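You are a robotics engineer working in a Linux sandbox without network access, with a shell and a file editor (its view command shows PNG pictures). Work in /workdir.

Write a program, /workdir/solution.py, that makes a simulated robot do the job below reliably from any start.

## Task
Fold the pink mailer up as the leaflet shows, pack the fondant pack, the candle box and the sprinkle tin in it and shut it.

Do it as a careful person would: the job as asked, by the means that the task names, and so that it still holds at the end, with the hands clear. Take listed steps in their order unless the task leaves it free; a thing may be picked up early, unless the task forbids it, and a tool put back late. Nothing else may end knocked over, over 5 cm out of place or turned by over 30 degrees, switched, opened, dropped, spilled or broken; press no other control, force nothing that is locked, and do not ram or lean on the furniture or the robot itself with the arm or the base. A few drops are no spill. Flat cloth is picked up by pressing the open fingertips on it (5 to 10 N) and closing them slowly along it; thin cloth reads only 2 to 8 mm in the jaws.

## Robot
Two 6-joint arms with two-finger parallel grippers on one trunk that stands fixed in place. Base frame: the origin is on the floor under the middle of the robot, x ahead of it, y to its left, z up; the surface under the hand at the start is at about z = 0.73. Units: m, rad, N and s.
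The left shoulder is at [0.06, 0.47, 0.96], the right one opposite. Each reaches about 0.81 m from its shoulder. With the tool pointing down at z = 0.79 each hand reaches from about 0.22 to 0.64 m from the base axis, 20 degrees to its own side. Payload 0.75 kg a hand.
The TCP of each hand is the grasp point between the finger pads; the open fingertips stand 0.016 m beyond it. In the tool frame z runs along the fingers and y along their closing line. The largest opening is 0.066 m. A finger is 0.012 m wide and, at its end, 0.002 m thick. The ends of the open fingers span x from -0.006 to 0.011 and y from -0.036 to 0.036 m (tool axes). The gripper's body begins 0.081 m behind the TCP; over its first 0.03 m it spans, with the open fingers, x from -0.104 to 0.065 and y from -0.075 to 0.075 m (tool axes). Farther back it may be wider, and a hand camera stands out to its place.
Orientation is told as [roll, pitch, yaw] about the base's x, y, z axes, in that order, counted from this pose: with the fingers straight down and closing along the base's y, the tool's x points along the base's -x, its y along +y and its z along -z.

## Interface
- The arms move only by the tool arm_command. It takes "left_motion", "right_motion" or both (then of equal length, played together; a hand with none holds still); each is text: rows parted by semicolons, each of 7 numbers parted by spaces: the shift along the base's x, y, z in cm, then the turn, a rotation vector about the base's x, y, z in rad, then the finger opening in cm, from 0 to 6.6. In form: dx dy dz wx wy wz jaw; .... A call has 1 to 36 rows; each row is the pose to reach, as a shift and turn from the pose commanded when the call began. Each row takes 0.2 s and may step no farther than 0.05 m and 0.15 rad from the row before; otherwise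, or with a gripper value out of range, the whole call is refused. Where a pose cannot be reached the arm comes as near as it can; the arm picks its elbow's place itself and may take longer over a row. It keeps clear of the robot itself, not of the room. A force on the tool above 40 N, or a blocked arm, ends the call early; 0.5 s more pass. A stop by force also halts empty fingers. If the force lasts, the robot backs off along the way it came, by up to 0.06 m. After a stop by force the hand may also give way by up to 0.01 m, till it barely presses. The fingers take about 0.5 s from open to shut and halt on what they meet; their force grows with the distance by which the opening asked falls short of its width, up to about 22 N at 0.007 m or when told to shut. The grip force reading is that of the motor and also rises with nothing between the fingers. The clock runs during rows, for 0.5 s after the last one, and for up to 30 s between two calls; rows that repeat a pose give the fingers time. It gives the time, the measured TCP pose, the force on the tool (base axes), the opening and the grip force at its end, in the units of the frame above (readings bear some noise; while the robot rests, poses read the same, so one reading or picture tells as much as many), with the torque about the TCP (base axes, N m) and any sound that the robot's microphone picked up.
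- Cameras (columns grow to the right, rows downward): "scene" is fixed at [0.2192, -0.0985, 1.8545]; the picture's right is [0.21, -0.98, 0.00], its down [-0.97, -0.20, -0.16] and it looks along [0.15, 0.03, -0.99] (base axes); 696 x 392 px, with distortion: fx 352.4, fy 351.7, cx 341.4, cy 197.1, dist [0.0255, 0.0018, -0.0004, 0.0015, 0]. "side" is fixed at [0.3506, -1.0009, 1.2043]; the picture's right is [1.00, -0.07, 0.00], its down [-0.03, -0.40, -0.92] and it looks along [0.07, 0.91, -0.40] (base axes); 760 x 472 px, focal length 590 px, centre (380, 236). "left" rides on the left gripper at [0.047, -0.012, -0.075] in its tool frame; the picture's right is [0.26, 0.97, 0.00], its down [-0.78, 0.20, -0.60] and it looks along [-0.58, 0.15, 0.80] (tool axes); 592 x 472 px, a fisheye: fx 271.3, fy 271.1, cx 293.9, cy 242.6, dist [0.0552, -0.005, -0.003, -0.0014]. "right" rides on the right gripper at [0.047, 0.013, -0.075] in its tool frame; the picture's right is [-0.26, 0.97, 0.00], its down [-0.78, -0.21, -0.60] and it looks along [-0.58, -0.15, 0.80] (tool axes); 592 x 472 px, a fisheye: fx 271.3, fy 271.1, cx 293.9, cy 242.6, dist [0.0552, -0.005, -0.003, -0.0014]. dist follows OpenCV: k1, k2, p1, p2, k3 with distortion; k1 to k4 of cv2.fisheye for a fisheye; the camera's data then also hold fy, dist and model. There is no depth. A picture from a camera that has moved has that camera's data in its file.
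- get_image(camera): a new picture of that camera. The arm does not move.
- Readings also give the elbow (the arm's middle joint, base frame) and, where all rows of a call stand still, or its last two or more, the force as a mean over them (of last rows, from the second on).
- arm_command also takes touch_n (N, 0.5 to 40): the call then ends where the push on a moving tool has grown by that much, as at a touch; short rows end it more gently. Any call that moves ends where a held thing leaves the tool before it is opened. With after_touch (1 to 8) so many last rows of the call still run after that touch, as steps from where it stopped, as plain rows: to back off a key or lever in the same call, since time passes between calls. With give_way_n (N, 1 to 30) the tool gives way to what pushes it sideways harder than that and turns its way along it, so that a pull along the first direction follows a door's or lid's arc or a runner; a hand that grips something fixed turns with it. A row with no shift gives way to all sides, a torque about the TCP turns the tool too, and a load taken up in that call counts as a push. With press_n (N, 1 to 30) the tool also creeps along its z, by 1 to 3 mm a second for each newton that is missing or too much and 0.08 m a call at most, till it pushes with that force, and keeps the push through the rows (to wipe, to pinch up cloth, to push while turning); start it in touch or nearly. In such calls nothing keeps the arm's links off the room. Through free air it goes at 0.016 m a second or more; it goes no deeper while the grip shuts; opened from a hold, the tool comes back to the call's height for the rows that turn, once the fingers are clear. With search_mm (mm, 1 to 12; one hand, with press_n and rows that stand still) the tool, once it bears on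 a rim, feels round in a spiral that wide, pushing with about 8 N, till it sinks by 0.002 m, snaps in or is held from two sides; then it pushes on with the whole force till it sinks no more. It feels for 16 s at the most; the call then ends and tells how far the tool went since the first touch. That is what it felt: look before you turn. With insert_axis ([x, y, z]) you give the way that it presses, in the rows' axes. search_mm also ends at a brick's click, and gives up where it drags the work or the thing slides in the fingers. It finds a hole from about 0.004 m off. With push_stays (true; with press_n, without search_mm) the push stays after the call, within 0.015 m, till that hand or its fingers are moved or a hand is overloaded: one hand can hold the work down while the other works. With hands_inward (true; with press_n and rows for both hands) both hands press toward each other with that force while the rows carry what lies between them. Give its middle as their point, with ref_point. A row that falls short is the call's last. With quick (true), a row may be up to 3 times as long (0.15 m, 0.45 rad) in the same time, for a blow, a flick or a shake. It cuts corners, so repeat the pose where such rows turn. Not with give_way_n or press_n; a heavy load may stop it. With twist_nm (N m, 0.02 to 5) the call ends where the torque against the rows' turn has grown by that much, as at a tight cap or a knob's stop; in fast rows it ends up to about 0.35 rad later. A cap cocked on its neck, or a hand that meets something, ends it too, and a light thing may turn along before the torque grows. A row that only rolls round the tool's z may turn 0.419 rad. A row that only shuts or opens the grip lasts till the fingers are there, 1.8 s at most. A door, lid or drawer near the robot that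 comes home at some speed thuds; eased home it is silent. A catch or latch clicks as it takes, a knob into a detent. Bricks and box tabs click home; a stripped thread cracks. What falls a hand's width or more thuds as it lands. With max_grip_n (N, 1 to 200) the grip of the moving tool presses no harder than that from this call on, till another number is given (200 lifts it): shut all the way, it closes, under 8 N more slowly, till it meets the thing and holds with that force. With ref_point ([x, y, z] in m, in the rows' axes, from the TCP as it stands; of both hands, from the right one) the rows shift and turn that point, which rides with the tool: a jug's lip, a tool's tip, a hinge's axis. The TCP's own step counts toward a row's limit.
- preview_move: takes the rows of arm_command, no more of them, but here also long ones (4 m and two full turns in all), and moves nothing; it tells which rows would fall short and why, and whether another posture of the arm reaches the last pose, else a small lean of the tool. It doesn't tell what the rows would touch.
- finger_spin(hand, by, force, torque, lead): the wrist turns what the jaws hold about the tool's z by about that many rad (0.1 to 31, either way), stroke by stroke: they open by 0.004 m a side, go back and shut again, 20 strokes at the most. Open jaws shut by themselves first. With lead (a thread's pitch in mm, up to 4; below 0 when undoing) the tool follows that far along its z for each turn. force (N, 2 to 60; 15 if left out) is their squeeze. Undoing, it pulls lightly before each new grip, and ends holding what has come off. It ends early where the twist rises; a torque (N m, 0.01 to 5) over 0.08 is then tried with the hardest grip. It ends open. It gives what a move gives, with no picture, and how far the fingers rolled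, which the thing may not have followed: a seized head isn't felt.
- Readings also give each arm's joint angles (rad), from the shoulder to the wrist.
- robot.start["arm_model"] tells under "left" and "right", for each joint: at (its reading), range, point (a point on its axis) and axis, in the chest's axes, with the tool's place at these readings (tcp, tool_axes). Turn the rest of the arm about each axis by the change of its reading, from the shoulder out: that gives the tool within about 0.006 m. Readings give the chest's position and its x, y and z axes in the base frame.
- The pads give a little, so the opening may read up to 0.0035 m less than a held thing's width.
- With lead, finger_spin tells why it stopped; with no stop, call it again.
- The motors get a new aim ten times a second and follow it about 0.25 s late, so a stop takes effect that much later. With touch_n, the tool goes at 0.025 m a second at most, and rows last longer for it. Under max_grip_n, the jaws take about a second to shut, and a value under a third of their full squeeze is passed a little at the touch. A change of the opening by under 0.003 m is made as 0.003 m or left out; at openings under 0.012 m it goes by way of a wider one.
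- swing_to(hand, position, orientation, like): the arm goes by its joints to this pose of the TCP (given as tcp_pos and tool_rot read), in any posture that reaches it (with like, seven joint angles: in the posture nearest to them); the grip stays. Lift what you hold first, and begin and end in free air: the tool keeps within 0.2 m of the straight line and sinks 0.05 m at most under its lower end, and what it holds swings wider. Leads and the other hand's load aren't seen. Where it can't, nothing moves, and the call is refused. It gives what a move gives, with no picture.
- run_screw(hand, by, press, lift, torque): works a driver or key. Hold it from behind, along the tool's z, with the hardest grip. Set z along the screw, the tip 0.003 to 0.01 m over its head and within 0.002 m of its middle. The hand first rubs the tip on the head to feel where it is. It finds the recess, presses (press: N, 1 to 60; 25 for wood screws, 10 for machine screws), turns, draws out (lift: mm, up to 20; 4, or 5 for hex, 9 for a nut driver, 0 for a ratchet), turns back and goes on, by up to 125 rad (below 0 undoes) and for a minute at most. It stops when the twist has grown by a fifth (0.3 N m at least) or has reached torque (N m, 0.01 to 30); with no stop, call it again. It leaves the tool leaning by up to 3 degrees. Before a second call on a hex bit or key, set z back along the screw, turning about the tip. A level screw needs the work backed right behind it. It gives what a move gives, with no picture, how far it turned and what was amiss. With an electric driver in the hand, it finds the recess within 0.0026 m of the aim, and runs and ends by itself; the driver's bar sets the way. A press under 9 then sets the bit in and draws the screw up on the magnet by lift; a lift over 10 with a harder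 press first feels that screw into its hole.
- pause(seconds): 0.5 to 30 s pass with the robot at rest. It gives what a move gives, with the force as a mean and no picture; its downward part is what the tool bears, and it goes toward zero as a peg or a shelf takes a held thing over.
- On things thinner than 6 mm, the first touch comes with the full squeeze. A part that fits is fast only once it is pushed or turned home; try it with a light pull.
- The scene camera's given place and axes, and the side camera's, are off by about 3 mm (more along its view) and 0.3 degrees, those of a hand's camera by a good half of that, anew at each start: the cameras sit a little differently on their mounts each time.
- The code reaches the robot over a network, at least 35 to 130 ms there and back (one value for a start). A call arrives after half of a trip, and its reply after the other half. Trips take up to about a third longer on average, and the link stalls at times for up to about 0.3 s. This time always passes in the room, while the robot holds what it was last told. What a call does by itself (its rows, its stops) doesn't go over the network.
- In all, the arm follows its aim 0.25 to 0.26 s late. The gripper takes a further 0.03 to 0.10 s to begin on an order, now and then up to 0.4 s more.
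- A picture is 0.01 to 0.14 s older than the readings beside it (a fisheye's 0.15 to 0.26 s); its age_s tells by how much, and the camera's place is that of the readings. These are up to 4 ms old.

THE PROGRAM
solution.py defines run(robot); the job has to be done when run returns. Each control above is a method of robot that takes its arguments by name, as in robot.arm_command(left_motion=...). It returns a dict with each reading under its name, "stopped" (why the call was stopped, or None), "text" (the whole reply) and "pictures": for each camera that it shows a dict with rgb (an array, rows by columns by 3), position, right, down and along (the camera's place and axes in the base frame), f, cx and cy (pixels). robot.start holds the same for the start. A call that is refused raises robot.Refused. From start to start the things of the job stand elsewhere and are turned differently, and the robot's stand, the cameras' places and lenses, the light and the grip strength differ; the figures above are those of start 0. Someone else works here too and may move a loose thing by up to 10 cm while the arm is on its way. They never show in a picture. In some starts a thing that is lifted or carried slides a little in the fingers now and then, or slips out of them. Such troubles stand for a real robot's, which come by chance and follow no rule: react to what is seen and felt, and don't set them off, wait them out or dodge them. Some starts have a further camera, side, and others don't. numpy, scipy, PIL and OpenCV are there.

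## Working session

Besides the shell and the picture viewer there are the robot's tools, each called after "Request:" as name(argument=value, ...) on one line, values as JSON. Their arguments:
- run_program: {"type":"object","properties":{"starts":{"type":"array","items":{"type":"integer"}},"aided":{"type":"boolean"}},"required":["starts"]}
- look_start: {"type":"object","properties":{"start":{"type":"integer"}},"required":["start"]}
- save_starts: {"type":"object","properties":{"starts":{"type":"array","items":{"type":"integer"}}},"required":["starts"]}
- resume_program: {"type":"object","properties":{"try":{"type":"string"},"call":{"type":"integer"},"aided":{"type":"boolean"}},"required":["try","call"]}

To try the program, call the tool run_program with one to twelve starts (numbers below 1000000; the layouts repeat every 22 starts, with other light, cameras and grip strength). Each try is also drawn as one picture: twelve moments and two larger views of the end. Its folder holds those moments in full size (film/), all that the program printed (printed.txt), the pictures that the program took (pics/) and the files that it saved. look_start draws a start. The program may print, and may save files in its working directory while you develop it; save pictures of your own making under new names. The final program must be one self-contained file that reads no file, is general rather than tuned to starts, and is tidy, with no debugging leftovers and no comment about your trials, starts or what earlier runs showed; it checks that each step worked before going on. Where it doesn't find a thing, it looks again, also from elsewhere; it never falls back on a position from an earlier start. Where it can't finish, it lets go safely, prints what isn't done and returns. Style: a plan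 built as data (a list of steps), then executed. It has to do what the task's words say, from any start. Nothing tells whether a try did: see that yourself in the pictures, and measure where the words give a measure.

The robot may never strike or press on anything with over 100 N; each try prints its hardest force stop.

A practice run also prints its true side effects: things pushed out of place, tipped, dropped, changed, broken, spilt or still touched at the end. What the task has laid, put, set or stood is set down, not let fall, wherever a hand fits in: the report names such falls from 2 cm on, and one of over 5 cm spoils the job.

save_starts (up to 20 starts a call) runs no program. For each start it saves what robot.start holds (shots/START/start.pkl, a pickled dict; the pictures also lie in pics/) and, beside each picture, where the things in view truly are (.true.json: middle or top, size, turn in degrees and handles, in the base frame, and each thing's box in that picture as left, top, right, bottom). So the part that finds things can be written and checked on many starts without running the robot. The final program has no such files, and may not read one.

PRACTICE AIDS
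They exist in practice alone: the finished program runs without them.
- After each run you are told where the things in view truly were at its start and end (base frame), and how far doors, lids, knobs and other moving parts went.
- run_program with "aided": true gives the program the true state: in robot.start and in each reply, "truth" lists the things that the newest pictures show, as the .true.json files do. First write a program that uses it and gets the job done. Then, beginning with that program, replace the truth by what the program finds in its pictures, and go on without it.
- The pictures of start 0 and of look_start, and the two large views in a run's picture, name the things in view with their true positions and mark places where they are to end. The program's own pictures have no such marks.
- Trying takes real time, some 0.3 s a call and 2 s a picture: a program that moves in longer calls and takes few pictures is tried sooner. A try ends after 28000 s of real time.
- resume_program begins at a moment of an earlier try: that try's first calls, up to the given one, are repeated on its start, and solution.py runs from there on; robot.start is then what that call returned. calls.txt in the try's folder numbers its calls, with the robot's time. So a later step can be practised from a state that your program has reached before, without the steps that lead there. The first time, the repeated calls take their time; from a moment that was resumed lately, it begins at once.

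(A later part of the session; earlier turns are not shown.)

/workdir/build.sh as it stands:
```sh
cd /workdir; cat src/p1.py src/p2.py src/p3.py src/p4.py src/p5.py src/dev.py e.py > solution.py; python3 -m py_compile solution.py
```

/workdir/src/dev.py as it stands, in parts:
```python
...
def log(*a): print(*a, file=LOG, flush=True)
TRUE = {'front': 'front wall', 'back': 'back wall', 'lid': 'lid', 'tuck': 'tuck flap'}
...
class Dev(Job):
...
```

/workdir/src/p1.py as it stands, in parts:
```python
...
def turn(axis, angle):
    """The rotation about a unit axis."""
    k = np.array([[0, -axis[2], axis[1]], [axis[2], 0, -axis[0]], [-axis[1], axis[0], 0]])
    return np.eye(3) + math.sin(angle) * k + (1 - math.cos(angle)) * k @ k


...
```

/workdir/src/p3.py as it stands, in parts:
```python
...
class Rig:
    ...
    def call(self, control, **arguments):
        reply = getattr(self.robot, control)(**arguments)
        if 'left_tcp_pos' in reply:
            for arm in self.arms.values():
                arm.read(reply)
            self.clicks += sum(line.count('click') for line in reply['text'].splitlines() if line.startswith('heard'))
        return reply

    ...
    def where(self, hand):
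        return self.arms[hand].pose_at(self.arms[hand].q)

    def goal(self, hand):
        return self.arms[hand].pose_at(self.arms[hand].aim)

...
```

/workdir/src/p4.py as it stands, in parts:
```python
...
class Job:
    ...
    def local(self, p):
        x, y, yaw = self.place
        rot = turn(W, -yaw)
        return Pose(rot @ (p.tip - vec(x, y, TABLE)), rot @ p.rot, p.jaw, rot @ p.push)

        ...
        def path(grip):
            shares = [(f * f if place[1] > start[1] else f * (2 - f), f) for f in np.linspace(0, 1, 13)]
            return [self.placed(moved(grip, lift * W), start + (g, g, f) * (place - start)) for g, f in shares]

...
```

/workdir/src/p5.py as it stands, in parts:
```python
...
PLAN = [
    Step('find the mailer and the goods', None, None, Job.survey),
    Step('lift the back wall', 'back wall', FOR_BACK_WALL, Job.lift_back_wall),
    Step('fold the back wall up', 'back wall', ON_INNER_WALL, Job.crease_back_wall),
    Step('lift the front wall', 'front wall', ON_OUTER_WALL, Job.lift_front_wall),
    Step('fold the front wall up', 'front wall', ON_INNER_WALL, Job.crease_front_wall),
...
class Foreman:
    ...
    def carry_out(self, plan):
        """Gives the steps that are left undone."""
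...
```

```bash
cd /workdir; cat runs/050_start0/log.txt; cat runs/050_start1/log.txt
```

```text
== s0 t=0 0 find the mailer and the goods
   TRUE (0.299 -0.285 -5)
== s12 t=7 1 lift the back wall
   drag [ 359. -270.]
   find@23  [-9.1 -1.1 -0.5] 
   FORCE 27 [array([-9., 19., 31.]), array([ 6.,  0., -1.])]
   TRUE@wait (0.354 -0.278 -5) back=9
   measure@46   back 9/9
   FAILED@46 the back wall slipped off the finger ['lift_back_wall:1078']
== s57 t=88 1 lift the back wall
   look l@60 80/231  
   FORCE 62 [array([-8., 17., 30.]), array([ 5.,  0., -0.])]
   look r@66 68/59  
   TRUE@wait back=60 lbe=16 lw=-10
   measure@83   back 25/25
   TRUE back=25 lbe=5 lw=-1
== s84 t=134 2 fold the back wall up
   TRUE@wait (0.353 -0.282 -5) back=138 lid=7 lbe=-4
   measure@100   back 77/78
   TRUE back=78 lid=1 lbe=1
== s101 t=175 3 lift the front wall
   drag [ 394. -270.]
   TRUE@wait (0.402 -0.271 -4) back=73
   measure@140   front 1/1
   FAILED@140 the front wall slipped off the finger ['lift_front_wall:1107']
== s151 t=279 3 lift the front wall
   TRUE@wait (0.413 -0.272 -1) front=72
   measure@175   front 40/40
   TRUE front=40
== s176 t=327 4 fold the front wall up
   TRUE@wait front=141 lfe=-10 rfe=-10
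   measure@192   front 84/83
   TRUE front=83 lfe=-1 rfe=-1
== s193 t=368 5 fold the right back ear in
   carry [ 400. -270.   10.]
   TRUE (0.404 -0.267 11)
   TRUE@wait back=57 rbe=155
   measure@220   rbe 96/92
   TRUE rbe=92
== s221 t=424 6 fold the right front ear in
   TRUE@wait front=68 rfe=160
   measure@232   rfe 104/95
   TRUE rfe=95
== s233 t=456 7 raise the right wall
   carry [ 400. -270.   35.]
   look r@238 126/6  rfe 103/95
   look r+s@245 491/86  rfe 104/95
   TRUE (0.396 -0.271 35) front=84
   look l@249 169/37  rfe 103/95
   look r@253 99/12  rfe 103/95
   look r@255 85/18  rfe 103/95
   TRUE@wait rt=14 ri=32
   measure@271   ri 9/13
   FAILED@271 the right inner wall slipped off the finger ['raise_outer_wall:1180']
   TRUE rt=-1 ri=13
   find@282   rfe 102/95
== s282 t=559 7 raise the right wall
   look l@284 171/33  rfe 102/95
   TRUE@wait (0.397 -0.274 35) ro=80 rt=8 ri=28
   measure@298   ro 43/43
   TRUE ro=43 rt=1 ri=17
== s299 t=594 8 bend the top of the right wall
   look l@305 257/10  rfe 102/95
   look r@310 14/54  rfe 102/95 ro 43/22
   TRUE@probe back=90 ro=32
   measure@323   ro 46/32 rt 4/-1
   FAILED@323 the top of the right wall is not bent ['crease_wall_top:1220']
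   TRUE ri=14
   find@335   rfe 102/95 ro 46/33
== s335 t=668 8 bend the top of the right wall
   carry [ 400. -270.   35.]
   look r@337 60/15  back 90/78 rfe 101/95 ro 46/33
   look r+s@344 264/166  back 92/75 rfe 101/95 ro 46/33
   TRUE (0.406 -0.266 36) back=75
   look l@350 62/97  back 92/75 rfe 101/95
   look r@355 23/45  rfe 101/95 ro 46/25
   TRUE@probe back=89
   measure@368   ro 46/32 rt 5/-1
   FAILED@368 the top of the right wall is not bent ['crease_wall_top:1220']
   find@380   rfe 101/95 ro 46/32
== s380 t=748 8 bend the top of the right wall
   look l@384 68/111  back 87/78 rfe 101/95
   look r@389 21/42 [-9.6 -4.3 -0.9] rfe 101/95 ro 46/25
   TRUE@wait (0.405 -0.269 36)
   measure@402   ro 49/32 rt 61/-1 ri 19/13
== s403 t=791 9 roll the right wall over
   look r@405 117/51  rfe 101/95 ro 49/32 rt 61/-1
   TRUE@probe (0.405 -0.269 36 tilt 1) rfe=91
   TRUE@probe (0.404 -0.269 35) front=92
   FAILED@413 the tabs of the right wall did not click home ['roll_wall_over:1244']
STOP
== s0 t=0 0 find the mailer and the goods
   find@9  [-1.  -9.3  0.5] 
   TRUE (0.335 -0.217 -28)
== s11 t=8 1 lift the back wall
   swivel
   drag [ 325. -309.]
   TRUE (0.350 -0.261 -5)
   FORCE 38 [array([-6., 14., 32.]), array([ 4.,  1., -1.])]
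   TRUE@wait (0.346 -0.266 -6) back=8
   measure@60   back 8/8
   FAILED@60 the back wall slipped off the finger ['lift_back_wall:1078']
== s71 t=110 1 lift the back wall
   drag [ 359. -270.]
   look r@75 67/216  
   look l@87 188/114  back 3/10
   look r@91 68/82  back 3/10
   look r@93 50/53  back 3/10
   TRUE@wait (0.365 -0.269 -5) back=66 lbe=23 lw=-10
   measure@108   back 28/29
   TRUE back=29 lbe=10 lw=-1
== s109 t=184 2 fold the back wall up
   FORCE 115 [array([-8., 14., 31.]), array([4., 2., 0.])]
   TRUE@wait back=137 lid=7 lbe=-3
   measure@125   back 77/77
   TRUE back=77 lid=1 lbe=2
== s126 t=225 3 lift the front wall
   drag [ 394. -270.]
   TRUE@wait (0.395 -0.270 -5) back=73
   measure@167   front 1/1
   FAILED@167 the front wall slipped off the finger ['lift_front_wall:1107']
== s178 t=331 3 lift the front wall
   TRUE@wait (0.405 -0.271 -3) front=73
   measure@203   front 40/40
   TRUE front=40
== s204 t=381 4 fold the front wall up
   FORCE 210 [array([-11.,  15.,  30.]), array([ 5.,  1., -0.])]
   TRUE@wait front=140 lfe=-8 rfe=-8
   measure@220   front 83/82
   TRUE front=82 lfe=-1 rfe=-1
== s221 t=420 5 fold the right back ear in
   carry [ 400. -270.   10.]
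   TRUE (0.401 -0.270 11)
   TRUE@wait back=58 rbe=157
   measure@248   rbe 99/93
   TRUE rbe=93
== s249 t=476 6 fold the right front ear in
   TRUE@wait front=68 rfe=159
   measure@260   rfe 103/95
   TRUE rfe=95
== s261 t=507 7 raise the right wall
   carry [ 400. -270.   35.]
   look r@266 122/8  rfe 103/95
   look r+s@273 456/52  rfe 104/94
   TRUE (0.391 -0.273 35) front=83
   look l@277 205/14  rfe 103/94
   FORCE 280 [array([-6., 15., 32.]), array([-8., -1.,  1.])]
   look r@281 101/15  rfe 103/94
   look r@283 87/16  rfe 103/94
   TRUE@wait (0.393 -0.277 35) rt=14 ri=33
   measure@299   ri 9/14
   TRUE@wait ro=80 rt=8 ri=28
   measure@310   ro 42/42
   TRUE ro=42 rt=1 ri=17
== s311 t=615 8 bend the top of the right wall
   look l@317 259/6  rfe 102/94
   look r@322 28/52  rfe 102/94 ro 42/20
   TRUE@probe (0.399 -0.274 37) back=90 ro=32
   measure@336   ro 47/32 rt 51/-1
== s337 t=668 9 roll the right wall over
   look r@339 87/61  rfe 102/94 ro 47/29 rt 51/-1 ri 20/13
   TRUE@probe (0.398 -0.274 36 tilt 1) ri=13
   TRUE@probe (0.399 -0.274 36) front=92
   FAILED@347 the tabs of the right wall did not click home ['roll_wall_over:1244']
   find@359   rfe 102/92 ro 47/32 rt 52/-1 ri 20/14
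== s359 t=706 9 roll the right wall over
   look l@362 66/50  back 93/77 rfe 102/92
   look r@367 67/63  rfe 102/92 ro 47/27 rt 52/-0
   TRUE@probe (0.395 -0.277 37 tilt 1) front=81
   TRUE@probe (0.394 -0.277 37) front=92 rfe=91
   FAILED@375 the tabs of the right wall did not click home ['roll_wall_over:1244']
   find@387   rfe 102/91 ro 46/32 rt 52/-0
== s387 t=757 9 roll the right wall over
   look l@390 59/49  back 93/77 rfe 102/91
   look r@395 79/60  rfe 102/91 ro 46/28 rt 52/-0
   TRUE@probe (0.393 -0.280 39 tilt 2) front=80
   TRUE@probe (0.392 -0.280 39) front=92
   FAILED@403 the tabs of the right wall did not click home ['roll_wall_over:1244']
   find@415   rfe 102/90 ro 46/31 rt 52/-0
== s415 t=806 9 roll the right wall over
   carry [ 400. -270.   35.]
   look r@417 63/13  back 91/77 rfe 103/90 ro 45/31
   look r+s@424 271/113  back 91/75 rfe 103/90 ro 44/32
   TRUE (0.396 -0.268 35) front=83 back=75
   look l@430 63/96  back 93/75 rfe 103/90
   look r@435 50/66 [-7.  14.6 -1.4] rfe 103/90 ro 44/28 rt 47/-0
   TRUE@probe (0.395 -0.285 32) back=88 rfe=97 rbe=86
   FAILED@443 the tabs of the right wall did not click home ['roll_wall_over:1244']
   TRUE rbe=80
STOP
```

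```bash
cd /workdir && ls -la --time-style=full-iso runs/050_start0 | head -12; ls -la --time-style=full-iso runs/050_start1 | sed -n 4,8p; ls runs/050_start0/pics | grep png | tr '\n' ' ' | cut -c1-900; sed -n 124,141p runs/050_start0/calls.txt | cut -c1-200; cat mont.py
```

```text
total 44532
drwxr-xr-x  4 agent agent     4096 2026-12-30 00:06:13.435204942 +0000 .
drwxr-xr-x 51 agent agent     4096 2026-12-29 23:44:15.907156788 +0000 ..
-rw-r--r--  1 agent agent     9337 1970-01-01 00:00:00.000000000 +0000 calls.txt
drwxr-xr-x  2 agent agent     4096 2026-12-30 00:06:13.391204941 +0000 film
-rw-r--r--  1 agent agent  1294171 1970-01-01 00:00:00.000000000 +0000 film.png
-rw-r--r--  1 agent agent     3351 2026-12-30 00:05:34.211203509 +0000 log.txt
drwxr-xr-x  2 agent agent    12288 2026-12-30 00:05:34.202366381 +0000 pics
-rw-r--r--  1 agent agent      322 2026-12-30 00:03:20.035198605 +0000 printed.txt
-rw-r--r--  1 agent agent    26393 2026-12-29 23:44:15.981232879 +0000 s0.pkl
-rw-r--r--  1 agent agent    32149 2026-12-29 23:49:15.098840310 +0000 s101.pkl
-rw-r--r--  1 agent agent    30441 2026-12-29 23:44:28.945496157 +0000 s12.pkl
-rw-r--r--  1 agent agent    10046 1970-01-01 00:00:00.000000000 +0000 calls.txt
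drwxr-xr-x  2 agent agent     4096 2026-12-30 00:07:23.863207516 +0000 film
-rw-r--r--  1 agent agent  1279947 1970-01-01 00:00:00.000000000 +0000 film.png
-rw-r--r--  1 agent agent     3859 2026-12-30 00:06:48.163206211 +0000 log.txt
drwxr-xr-x  2 agent agent    12288 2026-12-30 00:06:48.155276993 +0000 pics
000_left.png 000_right.png 000_scene.png 000_side.png 006_left.png 007_right.png 008_scene.png 009_left.png 010_right.png 011_scene.png 012_left.png 013_side.png 015_right.png 024_scene.png 025_left.png 026_right.png 029_left.png 034_right.png 036_right.png 048_side.png 053_right.png 054_left.png 055_scene.png 056_side.png 057_scene.png 066_scene.png 067_left.png 068_right.png 071_left.png 072_scene.png 077_right.png 079_right.png 094_side.png 098_right.png 099_left.png 100_scene.png 101_side.png 106_left.png 116_side.png 119_right.png 120_left.png 121_scene.png 122_side.png 128_right.png 138_scene.png 139_left.png 140_right.png 142_left.png 147_right.png 149_right.png 160_side.png 165_right.png 166_left.png 167_scene.png 168_side.png 169_scene.png 177_scene.png 178_left.png 179_right.png 181_left.png 186_right.png 188_right.png 199_side.png 203_right.png 204_left.png 205_scene.png 206_s
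124 227.8 s get_image
125 230.3 s arm_command
126 232.1 s arm_command
127 233.1 s arm_command
128 234.9 s arm_command
129 236.3 s arm_command
130 237.9 s arm_command
131 241.5 s arm_command
132 247.3 s arm_command
133 253.9 s pause
134 254.0 s get_image
135 256.8 s arm_command
136 258.4 s arm_command
137 260.0 s arm_command
138 260.0 s get_image
139 260.1 s get_image
140 260.2 s get_image
141 262.5 s get_image
import sys,glob,cv2,numpy as np
# usage: mont.py pattern cols scale [x0 y0 x1 y1] [run]  (env R=run dir, I=python slice)
import os
d=os.environ.get('R') or sorted(glob.glob('/workdir/runs/*'),key=lambda x:int(os.path.basename(x).split('_')[0]))[-1]
f=sorted(sum([glob.glob(d+'/pics/*%s.png'%p) for p in sys.argv[1].split(',')],[]),key=lambda x:int(os.path.basename(x).split('_')[0]))
f=[x for x in f if not os.path.basename(x).startswith('000')]
if os.environ.get('I'): f=eval('f[%s]'%os.environ['I']) if ':' in os.environ['I'] else [f[i] for i in eval(os.environ['I']+',')]
cols=int(sys.argv[2]); sc=float(sys.argv[3]); ims=[]
for x in f:
    i=cv2.imread(x); hand=x.endswith('left.png') or x.endswith('right.png')
    if hand: i=cv2.rotate(i,cv2.ROTATE_180)
    elif len(sys.argv)>7: a=[int(k) for k in sys.argv[4:8]]; i=i[a[1]:a[3],a[0]:a[2]]
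    i=cv2.resize((255*(i/255.)**0.75).astype(np.uint8),None,fx=sc,fy=sc,interpolation=cv2.INTER_AREA if sc<1 else cv2.INTER_CUBIC)
    if ims and i.shape!=ims[0].shape:
        H,W=ims[0].shape[:2]; k=min(H/i.shape[0],W/i.shape[1]); i=cv2.resize(i,None,fx=k,fy=k,interpolation=cv2.INTER_AREA)[:H,:W]; o=ims[0]*0; o[:i.shape[0],:i.shape[1]]=i; i=o
    cv2.putText(i,os.path.basename(x)[:-4],(3,14),0,0.5,(0,255,255),1); ims.append(i)
while len(ims)%cols: ims.append(ims[0]*0)
o=np.vstack([np.hstack(ims[k:k+cols]) for k in range(0,len(ims),cols)]); cv2.imwrite('/workdir/v/a.png',o); print(d,o.shape)
```

```bash
cd /workdir && cat > pk.py <<'EOF'
"""pk.py RUN cols scale name[:x0,y0,x1,y1] ...  montage of a run's pictures (name = number)"""
import sys,glob,cv2,numpy as np,os
d=glob.glob('/workdir/runs/%s*'%sys.argv[1])[0]; cols=int(sys.argv[2]); sc=float(sys.argv[3]); ims=[]; crop=None
for a in sys.argv[4:]:
    n,*c=a.split(':'); crop=[int(k) for k in c[0].split(',')] if c and c[0] else (None if c else crop)
    f=glob.glob(d+'/pics/%03d_*.png'%int(n))[0]; i=cv2.imread(f)
    if f.endswith(('left.png','right.png')): i=cv2.rotate(i,cv2.ROTATE_180)
    if crop: i=i[crop[1]:crop[3],crop[0]:crop[2]]
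    i=cv2.resize((255*(i/255.)**0.75).astype(np.uint8),None,fx=sc,fy=sc,interpolation=cv2.INTER_AREA if sc<1 else cv2.INTER_CUBIC)
    cv2.putText(i,os.path.basename(f)[:-4],(3,14),0,0.5,(0,255,255),1); ims.append(i)
H=max(i.shape[0] for i in ims); Wd=max(i.shape[1] for i in ims); ims=[cv2.copyMakeBorder(i,0,H-i.shape[0],0,Wd-i.shape[1],0) for i in ims]
while len(ims)%cols: ims.append(ims[0]*0)
cv2.imwrite('/workdir/v/a.png',np.vstack([np.hstack(ims[k:k+cols]) for k in range(0,len(ims),cols)]))
EOF
python3 pk.py 050_start0 3 0.8 149:0,60,592,472 188 160:200,100,700,472 36:0,60,592,472 79 48:200,100,700,472
```

```text
(no output)
```

View /workdir/v/a.png

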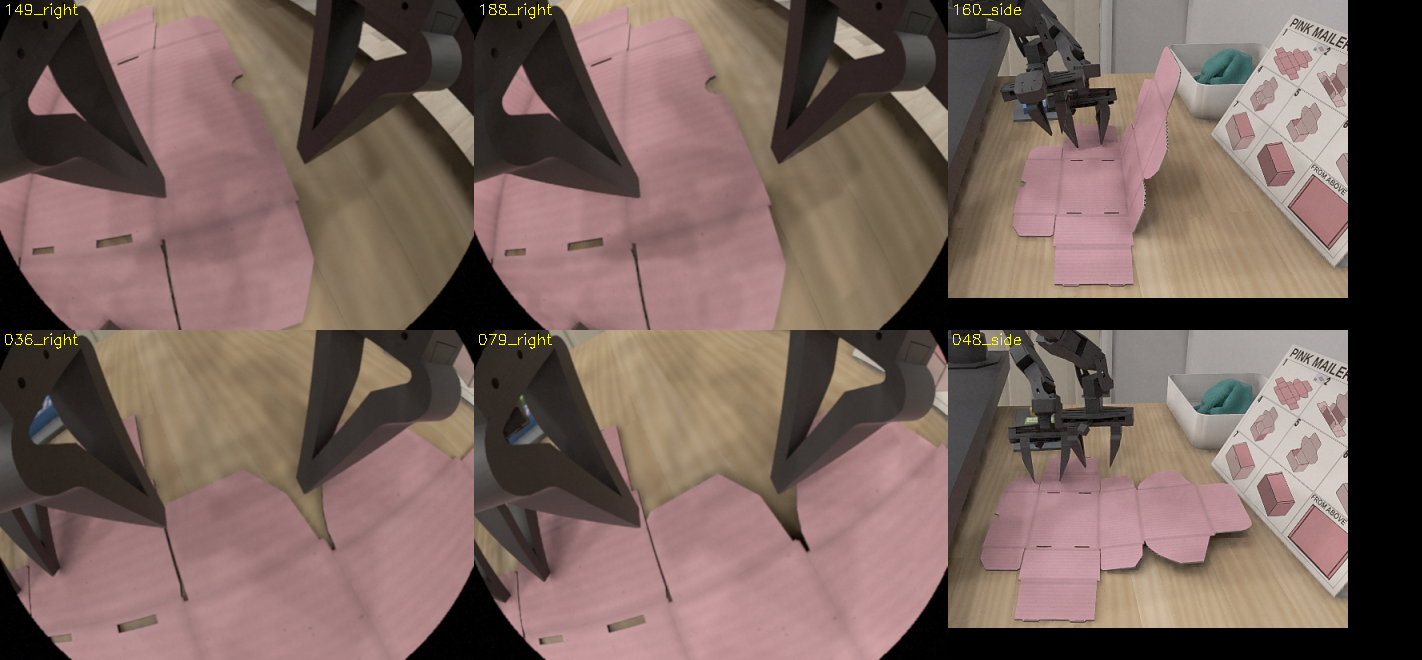

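```bash
cd /workdir && cat > e.py <<'EOF'
STATE = None
def script(j):
    j.boss.most = 3
    orig = Dev.raise_edge
    def raise_edge(s, panel, *a):
        s.rig.verbose = True; s.lifting = panel; orig(s, panel, *a); s.rig.verbose = False
    def show(s, hand):
        r = s.rig; r.fresh = set(); r.call('get_image', camera='right')
        w, g = s.local(r.where(hand)), s.local(r.goal(hand)); a = r.arms[hand]; m = r.T['pink mailer']
        log('    @%d' % r.n, (w.tip * 1000).round(1), 'err', (w.tip - g.tip) * 1000, 'push', g.push.round(0), 'F', (turn(W, -s.tracker.x[3]) @ a.force).round(0), '|', r.T[TRUE[s.lifting]]['now'], m['centre'][:2], m['yaw'] + 90)
    Dev.raise_edge = raise_edge; Dev.show = show
    j.boss.carry_out(PLAN[:4])
EOF
sh build.sh
```

```text
(no output)
```

Request:
run_program(starts=[0,7,18,3], aided=true)

```text
start 0: the program ran to its end; ended at 274 s after 170 calls; force stops 0; side effects: none; picture: runs/051_start0/film.png
truly, at the start (base frame, m): pink mailer middle [0.299, -0.285, 0.731], turned -95.0 degrees; fondant pack middle [0.292, 0.153, 0.746], turned 178.0 degrees; pink mailer inside top [0.303, -0.286, 0.733], turned -95.0 degrees; candle box middle [0.297, 0.063, 0.746], turned -173.0 degrees; sprinkle tin middle [0.287, 0.243, 0.746], turned -177.0 degrees; pink mailer back wall middle [0.395, -0.293, 0.731], turned to -0.0 degrees (shut 90.0, open 0.0); pink mailer left inner wall middle [0.317, -0.077, 0.731], turned to 0.0 degrees (shut 90.0, open 0.0); goods board middle [0.292, 0.153, 0.734], turned -177.0 degrees; pink mailer right back ear middle [0.383, -0.409, 0.731], turned to 0.0 degrees (shut 90.0, open 0.0); pink mailer lid middle [0.488, -0.301, 0.731], turned to -0.0 degrees (shut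 90.0, open 0.0); pink mailer left wall top middle [0.314, -0.116, 0.731], turned to 0.0 degrees (shut 90.0, open 0.0); pink mailer right lid wing middle [0.479, -0.41, 0.731], turned to 0.0 degrees (shut 90.0, open 0.0); pink mailer right outer wall middle [0.288, -0.415, 0.731], turned to -0.0 degrees (shut 90.0, open 0.0); pink mailer left back ear middle [0.403, -0.177, 0.731], turned to 0.0 degrees (shut 90.0, open 0.0); pink mailer left outer wall middle [0.31, -0.156, 0.731], turned to -0.0 degrees (shut 90.0, open 0.0); pink mailer right wall top middle [0.285, -0.455, 0.731], turned to 0.0 degrees (shut 90.0, open 0.0)
truly, at the end (base frame, m): pink mailer middle [0.414, -0.269, 0.731], turned -92.0 degrees; fondant pack middle [0.292, 0.153, 0.746], turned 178.0 degrees; pink mailer inside top [0.418, -0.269, 0.733], turned -92.0 degrees; candle box middle [0.297, 0.063, 0.746], turned -173.0 degrees; sprinkle tin middle [0.287, 0.243, 0.746], turned -177.0 degrees; pink mailer front wall middle [0.328, -0.266, 0.755], turned to 40.9 degrees (shut 90.0, open 0.0); pink mailer left wall top middle [0.42, -0.099, 0.732], turned to 0.4 degrees (shut 90.0, open 0.0); pink mailer left inner wall middle [0.421, -0.06, 0.732], turned to 0.2 degrees (shut 90.0, open 0.0); pink mailer left outer wall middle [0.419, -0.139, 0.732], turned to 0.0 degrees (shut 90.0, open 0.0); pink mailer left front ear middle [0.333, -0.15, 0.755], turned to 0.2 degrees (shut 90.0, open 0.0); pink mailer left back ear middle [0.488, -0.155, 0.765], turned to -1.0 degrees (shut 90.0, open 0.0); pink mailer left lid wing middle [0.516, -0.163, 0.856], turned to -0.1 degrees (shut 90.0, open 0.0); pink mailer right front ear middle [0.325, -0.383, 0.755], turned to 0.1 degrees (shut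 90.0, open 0.0); pink mailer back wall middle [0.484, -0.271, 0.766], turned to 72.6 degrees (shut 90.0, open 0.0); pink mailer lid middle [0.512, -0.272, 0.856], turned to 0.3 degrees (shut 90.0, open 0.0); pink mailer right outer wall middle [0.41, -0.399, 0.731], turned to -0.0 degrees (shut 90.0, open 0.0)
truly, parts that move: pink mailer back wall turns from 90 (shut) to 0 (open) degrees: -0 at the start, -0 to 137.6 on the way, 72.6 at the end; pink mailer left inner wall turns from 90 (shut) to 0 (open) degrees: 0 at the start, 0 to 0.4 on the way, 0.2 at the end; pink mailer right back ear turns from 90 (shut) to 0 (open) degrees: 0 at the start, -1 to 0 on the way, -1 at the end; pink mailer lid turns from 90 (shut) to 0 (open) degrees: -0 at the start, -0.6 to 8.8 on the way, 0.3 at the end; pink mailer left wall top turns from 90 (shut) to 0 (open) degrees: 0 at the start, -0.3 to 0.4 on the way, 0.4 at the end; pink mailer right lid wing turns from 90 (shut) to 0 (open) degrees: 0 at the start, 0 to 0 on the way, 0 at the end; pink mailer right outer wall turns from 90 (shut) to 0 (open) degrees: -0 at the start, -0 to 0.1 on the way, -0 at the end; pink mailer left back ear turns from 90 (shut) to 0 (open) degrees: 0 at the start, -4.3 to 5.8 on the way, -1 at the end
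lift the front wall: the front wall slipped off the finger

start 7: the program ran to its end; ended at 297 s after 183 calls; force stops 0; side effects: none; picture: runs/051_start7/film.png
truly, at the start (base frame, m): pink mailer middle [0.306, -0.347, 0.731], turned -146.0 degrees; fondant pack middle [0.413, 0.142, 0.746], turned -50.0 degrees; pink mailer inside top [0.308, -0.351, 0.733], turned -146.0 degrees; candle box middle [0.477, 0.206, 0.746], turned -41.0 degrees; sprinkle tin middle [0.35, 0.078, 0.746], turned -45.0 degrees; goods board middle [0.413, 0.142, 0.734], turned -45.0 degrees; pink mailer left outer wall middle [0.414, -0.274, 0.731], turned to -0.0 degrees (shut 90.0, open 0.0); pink mailer back wall middle [0.36, -0.426, 0.731], turned to -0.0 degrees (shut 90.0, open 0.0); pink mailer left back ear middle [0.455, -0.36, 0.731], turned to 0.0 degrees (shut 90.0, open 0.0); pink mailer left wall top middle [0.447, -0.252, 0.731], turned to 0.0 degrees (shut 90.0, open 0.0); pink mailer front wall middle [0.253, -0.269, 0.731], turned to 0.0 degrees (shut 90.0, open 0.0); pink mailer left front ear middle [0.349, -0.204, 0.731], turned to -0.0 degrees (shut 90.0, open 0.0); pink mailer left inner wall middle [0.479, -0.23, 0.731], turned to 0.0 degrees (shut 90.0, open 0.0); pink mailer right outer wall middle [0.199, -0.421, 0.731], turned to -0.0 degrees (shut 90.0, open 0.0); pink mailer left lid wing middle [0.503, -0.442, 0.731], turned to 0.0 degrees (shut 90.0, open 0.0); pink mailer lid middle [0.413, -0.504, 0.731], turned to -0.0 degrees (shut 90.0, open 0.0)
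truly, at the end (base frame, m): pink mailer middle [0.408, -0.28, 0.731], turned -92.0 degrees; fondant pack middle [0.413, 0.142, 0.746], turned -50.0 degrees; pink mailer inside top [0.412, -0.28, 0.733], turned -92.0 degrees; candle box middle [0.477, 0.206, 0.746], turned -41.0 degrees; sprinkle tin middle [0.35, 0.078, 0.746], turned -45.0 degrees; pink mailer front wall middle [0.322, -0.277, 0.755], turned to 39.6 degrees (shut 90.0, open 0.0); pink mailer left wall top middle [0.413, -0.11, 0.732], turned to 0.4 degrees (shut 90.0, open 0.0); pink mailer left inner wall middle [0.414, -0.071, 0.732], turned to 0.3 degrees (shut 90.0, open 0.0); pink mailer left outer wall middle [0.412, -0.15, 0.731], turned to -0.0 degrees (shut 90.0, open 0.0); pink mailer left front ear middle [0.326, -0.161, 0.754], turned to 0.1 degrees (shut 90.0, open 0.0); pink mailer left back ear middle [0.481, -0.165, 0.765], turned to -0.7 degrees (shut 90.0, open 0.0); pink mailer left lid wing middle [0.507, -0.173, 0.857], turned to -1.1 degrees (shut 90.0, open 0.0); pink mailer right front ear middle [0.319, -0.393, 0.754], turned to 0.1 degrees (shut 90.0, open 0.0); pink mailer back wall middle [0.478, -0.281, 0.767], turned to 73.7 degrees (shut 90.0, open 0.0); pink mailer lid middle [0.504, -0.282, 0.857], turned to 0.3 degrees (shut 90.0, open 0.0); pink mailer right outer wall middle [0.405, -0.409, 0.732], turned to 0.1 degrees (shut 90.0, open 0.0)
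truly, parts that move: pink mailer left outer wall turns from 90 (shut) to 0 (open) degrees: -0 at the start, -0.2 to -0 on the way, -0 at the end; pink mailer back wall turns from 90 (shut) to 0 (open) degrees: -0 at the start, -0 to 139.1 on the way, 73.7 at the end; pink mailer left back ear turns from 90 (shut) to 0 (open) degrees: 0 at the start, -6.6 to 5.2 on the way, -0.7 at the end; pink mailer left wall top turns from 90 (shut) to 0 (open) degrees: 0 at the start, -0.3 to 0.4 on the way, 0.4 at the end; pink mailer front wall turns from 90 (shut) to 0 (open) degrees: 0 at the start, 0 to 72.2 on the way, 39.6 at the end; pink mailer left front ear turns from 90 (shut) to 0 (open) degrees: -0 at the start, -0.1 to 0.1 on the way, 0.1 at the end; pink mailer left inner wall turns from 90 (shut) to 0 (open) degrees: 0 at the start, 0 to 0.5 on the way, 0.3 at the end; pink mailer right outer wall turns from 90 (shut) to 0 (open) degrees: -0 at the start, -0 to 0.1 on the way, 0.1 at the end
lift the front wall: the front wall slipped off the finger

start 18: the program ran to its end; ended at 382 s after 244 calls; force stops 0; side effects: none; picture: runs/051_start18/film.png
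truly, at the start (base frame, m): pink mailer middle [0.309, -0.138, 0.731], turned -59.0 degrees; fondant pack middle [0.425, 0.257, 0.746], turned -151.0 degrees; pink mailer inside top [0.313, -0.136, 0.733], turned -59.0 degrees; candle box middle [0.476, 0.183, 0.746], turned -142.0 degrees; sprinkle tin middle [0.374, 0.331, 0.746], turned -146.0 degrees; goods board middle [0.425, 0.257, 0.734], turned -146.0 degrees; pink mailer left lid wing middle [0.416, 0.053, 0.731], turned to 0.0 degrees (shut 90.0, open 0.0); pink mailer back wall middle [0.391, -0.089, 0.731], turned to -0.0 degrees (shut 90.0, open 0.0); pink mailer left back ear middle [0.331, 0.01, 0.731], turned to 0.0 degrees (shut 90.0, open 0.0); pink mailer left outer wall middle [0.243, -0.026, 0.731], turned to -0.0 degrees (shut 90.0, open 0.0); pink mailer lid middle [0.472, -0.041, 0.731], turned to -0.0 degrees (shut 90.0, open 0.0); pink mailer right back ear middle [0.45, -0.189, 0.731], turned to 0.0 degrees (shut 90.0, open 0.0); pink mailer front wall middle [0.228, -0.187, 0.731], turned to 0.0 degrees (shut 90.0, open 0.0); pink mailer left inner wall middle [0.202, 0.042, 0.731], turned to 0.0 degrees (shut 90.0, open 0.0); pink mailer right outer wall middle [0.376, -0.249, 0.731], turned to -0.0 degrees (shut 90.0, open 0.0); pink mailer left wall top middle [0.222, 0.008, 0.731], turned to 0.0 degrees (shut 90.0, open 0.0)
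truly, at the end (base frame, m): pink mailer middle [0.415, -0.267, 0.731], turned -89.0 degrees; fondant pack middle [0.425, 0.257, 0.746], turned -151.0 degrees; pink mailer inside top [0.419, -0.267, 0.733], turned -89.0 degrees; candle box middle [0.476, 0.183, 0.746], turned -142.0 degrees; sprinkle tin middle [0.374, 0.331, 0.746], turned -146.0 degrees; pink mailer front wall middle [0.329, -0.267, 0.755], turned to 41.2 degrees (shut 90.0, open 0.0); pink mailer left wall top middle [0.414, -0.097, 0.732], turned to 0.4 degrees (shut 90.0, open 0.0); pink mailer left inner wall middle [0.413, -0.058, 0.732], turned to 0.2 degrees (shut 90.0, open 0.0); pink mailer left outer wall middle [0.414, -0.137, 0.732], turned to 0.0 degrees (shut 90.0, open 0.0); pink mailer left front ear middle [0.329, -0.151, 0.755], turned to 0.5 degrees (shut 90.0, open 0.0); pink mailer left back ear middle [0.483, -0.15, 0.765], turned to 1.0 degrees (shut 90.0, open 0.0); pink mailer left lid wing middle [0.513, -0.157, 0.856], turned to -1.0 degrees (shut 90.0, open 0.0); pink mailer right front ear middle [0.331, -0.384, 0.755], turned to 0.5 degrees (shut 90.0, open 0.0); pink mailer back wall middle [0.485, -0.266, 0.766], turned to 72.5 degrees (shut 90.0, open 0.0); pink mailer lid middle [0.513, -0.266, 0.856], turned to 0.3 degrees (shut 90.0, open 0.0); pink mailer right outer wall middle [0.416, -0.397, 0.731], turned to -0.0 degrees (shut 90.0, open 0.0)
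truly, parts that move: pink mailer left lid wing turns from 90 (shut) to 0 (open) degrees: 0 at the start, -10.3 to 0 on the way, -1 at the end; pink mailer back wall turns from 90 (shut) to 0 (open) degrees: -0 at the start, -0 to 137.4 on the way, 72.5 at the end; pink mailer left back ear turns from 90 (shut) to 0 (open) degrees: 0 at the start, -3.4 to 17.6 on the way, 1 at the end; pink mailer left outer wall turns from 90 (shut) to 0 (open) degrees: -0 at the start, -1.8 to -0 on the way, 0 at the end; pink mailer lid turns from 90 (shut) to 0 (open) degrees: -0 at the start, -2.2 to 8.5 on the way, 0.3 at the end; pink mailer right back ear turns from 90 (shut) to 0 (open) degrees: 0 at the start, -1 to 0.1 on the way, -1 at the end; pink mailer front wall turns from 90 (shut) to 0 (open) degrees: 0 at the start, 0 to 75 on the way, 41.2 at the end; pink mailer left inner wall turns from 90 (shut) to 0 (open) degrees: 0 at the start, 0 to 0.4 on the way, 0.2 at the end
lift the back wall: the back wall slipped off the finger
lift the front wall: the front wall slipped off the finger

start 3: the program ran to its end; ended at 159 s after 114 calls; force stops 0; side effects: kit box left front ear is still touched; kit box left side is still touched; picture: runs/051_start3/film.png
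truly, at the start (base frame, m): pink mailer middle [0.361, -0.303, 0.731], turned -83.0 degrees; fondant pack middle [0.397, 0.067, 0.746], turned -99.0 degrees; pink mailer inside top [0.364, -0.303, 0.733], turned -83.0 degrees; candle box middle [0.486, 0.06, 0.746], turned -90.0 degrees; sprinkle tin middle [0.307, 0.074, 0.746], turned -94.0 degrees; pink mailer right outer wall middle [0.377, -0.432, 0.731], turned to -0.0 degrees (shut 90.0, open 0.0); pink mailer front wall middle [0.266, -0.316, 0.731], turned to 0.0 degrees (shut 90.0, open 0.0); pink mailer right front ear middle [0.282, -0.431, 0.731], turned to -0.0 degrees (shut 90.0, open 0.0); pink mailer back wall middle [0.455, -0.291, 0.731], turned to -0.0 degrees (shut 90.0, open 0.0); pink mailer right back ear middle [0.469, -0.407, 0.731], turned to 0.0 degrees (shut 90.0, open 0.0); pink mailer right wall top middle [0.382, -0.472, 0.731], turned to 0.0 degrees (shut 90.0, open 0.0); pink mailer right inner wall middle [0.387, -0.511, 0.731], turned to 0.0 degrees (shut 90.0, open 0.0); pink mailer left outer wall middle [0.344, -0.174, 0.731], turned to -0.0 degrees (shut 90.0, open 0.0); pink mailer left front ear middle [0.252, -0.2, 0.731], turned to -0.0 degrees (shut 90.0, open 0.0); pink mailer left back ear middle [0.439, -0.176, 0.731], turned to 0.0 degrees (shut 90.0, open 0.0); pink mailer right lid wing middle [0.562, -0.388, 0.731], turned to 0.0 degrees (shut 90.0, open 0.0)
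truly, at the end (base frame, m): pink mailer middle [0.337, -0.288, 0.731], turned -83.0 degrees; fondant pack middle [0.397, 0.067, 0.746], turned -99.0 degrees; pink mailer inside top [0.341, -0.287, 0.733], turned -83.0 degrees; candle box middle [0.486, 0.06, 0.746], turned -90.0 degrees; sprinkle tin middle [0.307, 0.074, 0.746], turned -94.0 degrees; pink mailer left outer wall middle [0.32, -0.159, 0.731], turned to -0.0 degrees (shut 90.0, open 0.0); pink mailer left front ear middle [0.229, -0.184, 0.731], turned to -0.0 degrees (shut 90.0, open 0.0); pink mailer left wall top middle [0.315, -0.119, 0.731], turned to 0.3 degrees (shut 90.0, open 0.0); pink mailer left inner wall middle [0.31, -0.08, 0.732], turned to -0.0 degrees (shut 90.0, open 0.0); pink mailer left back ear middle [0.415, -0.16, 0.738], turned to 0.7 degrees (shut 90.0, open 0.0); pink mailer front wall middle [0.243, -0.3, 0.732], turned to 0.0 degrees (shut 90.0, open 0.0); pink mailer back wall middle [0.432, -0.275, 0.737], turned to 9.4 degrees (shut 90.0, open 0.0); pink mailer right front ear middle [0.259, -0.415, 0.732], turned to 0.0 degrees (shut 90.0, open 0.0); pink mailer left lid wing middle [0.509, -0.155, 0.751], turned to 0.0 degrees (shut 90.0, open 0.0); pink mailer right inner wall middle [0.364, -0.495, 0.732], turned to -0.0 degrees (shut 90.0, open 0.0); pink mailer right wall top middle [0.359, -0.456, 0.732], turned to -0.0 degrees (shut 90.0, open 0.0)
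truly, parts that move: pink mailer right outer wall turns from 90 (shut) to 0 (open) degrees: -0 at the start, -0 to -0 on the way, 0 at the end; pink mailer front wall turns from 90 (shut) to 0 (open) degrees: 0 at the start, 0 to 0 on the way, 0 at the end; pink mailer right front ear turns from 90 (shut) to 0 (open) degrees: -0 at the start, -0 to -0 on the way, 0 at the end; pink mailer back wall turns from 90 (shut) to 0 (open) degrees: -0 at the start, -0 to 9.7 on the way, 9.4 at the end; pink mailer right back ear turns from 90 (shut) to 0 (open) degrees: 0 at the start, 0 to 0 on the way, 0 at the end; pink mailer right wall top turns from 90 (shut) to 0 (open) degrees: 0 at the start, 0 to 0 on the way, -0 at the end; pink mailer right inner wall turns from 90 (shut) to 0 (open) degrees: 0 at the start, 0 to 0 on the way, -0 at the end; pink mailer left outer wall turns from 90 (shut) to 0 (open) degrees: -0 at the start, -0 to -0 on the way, -0 at the end
lift the back wall: the back wall slipped off the finger
lift the back wall: the left arm stopped short (out of reach)
lift the back wall: the left arm stopped short (out of reach)
```

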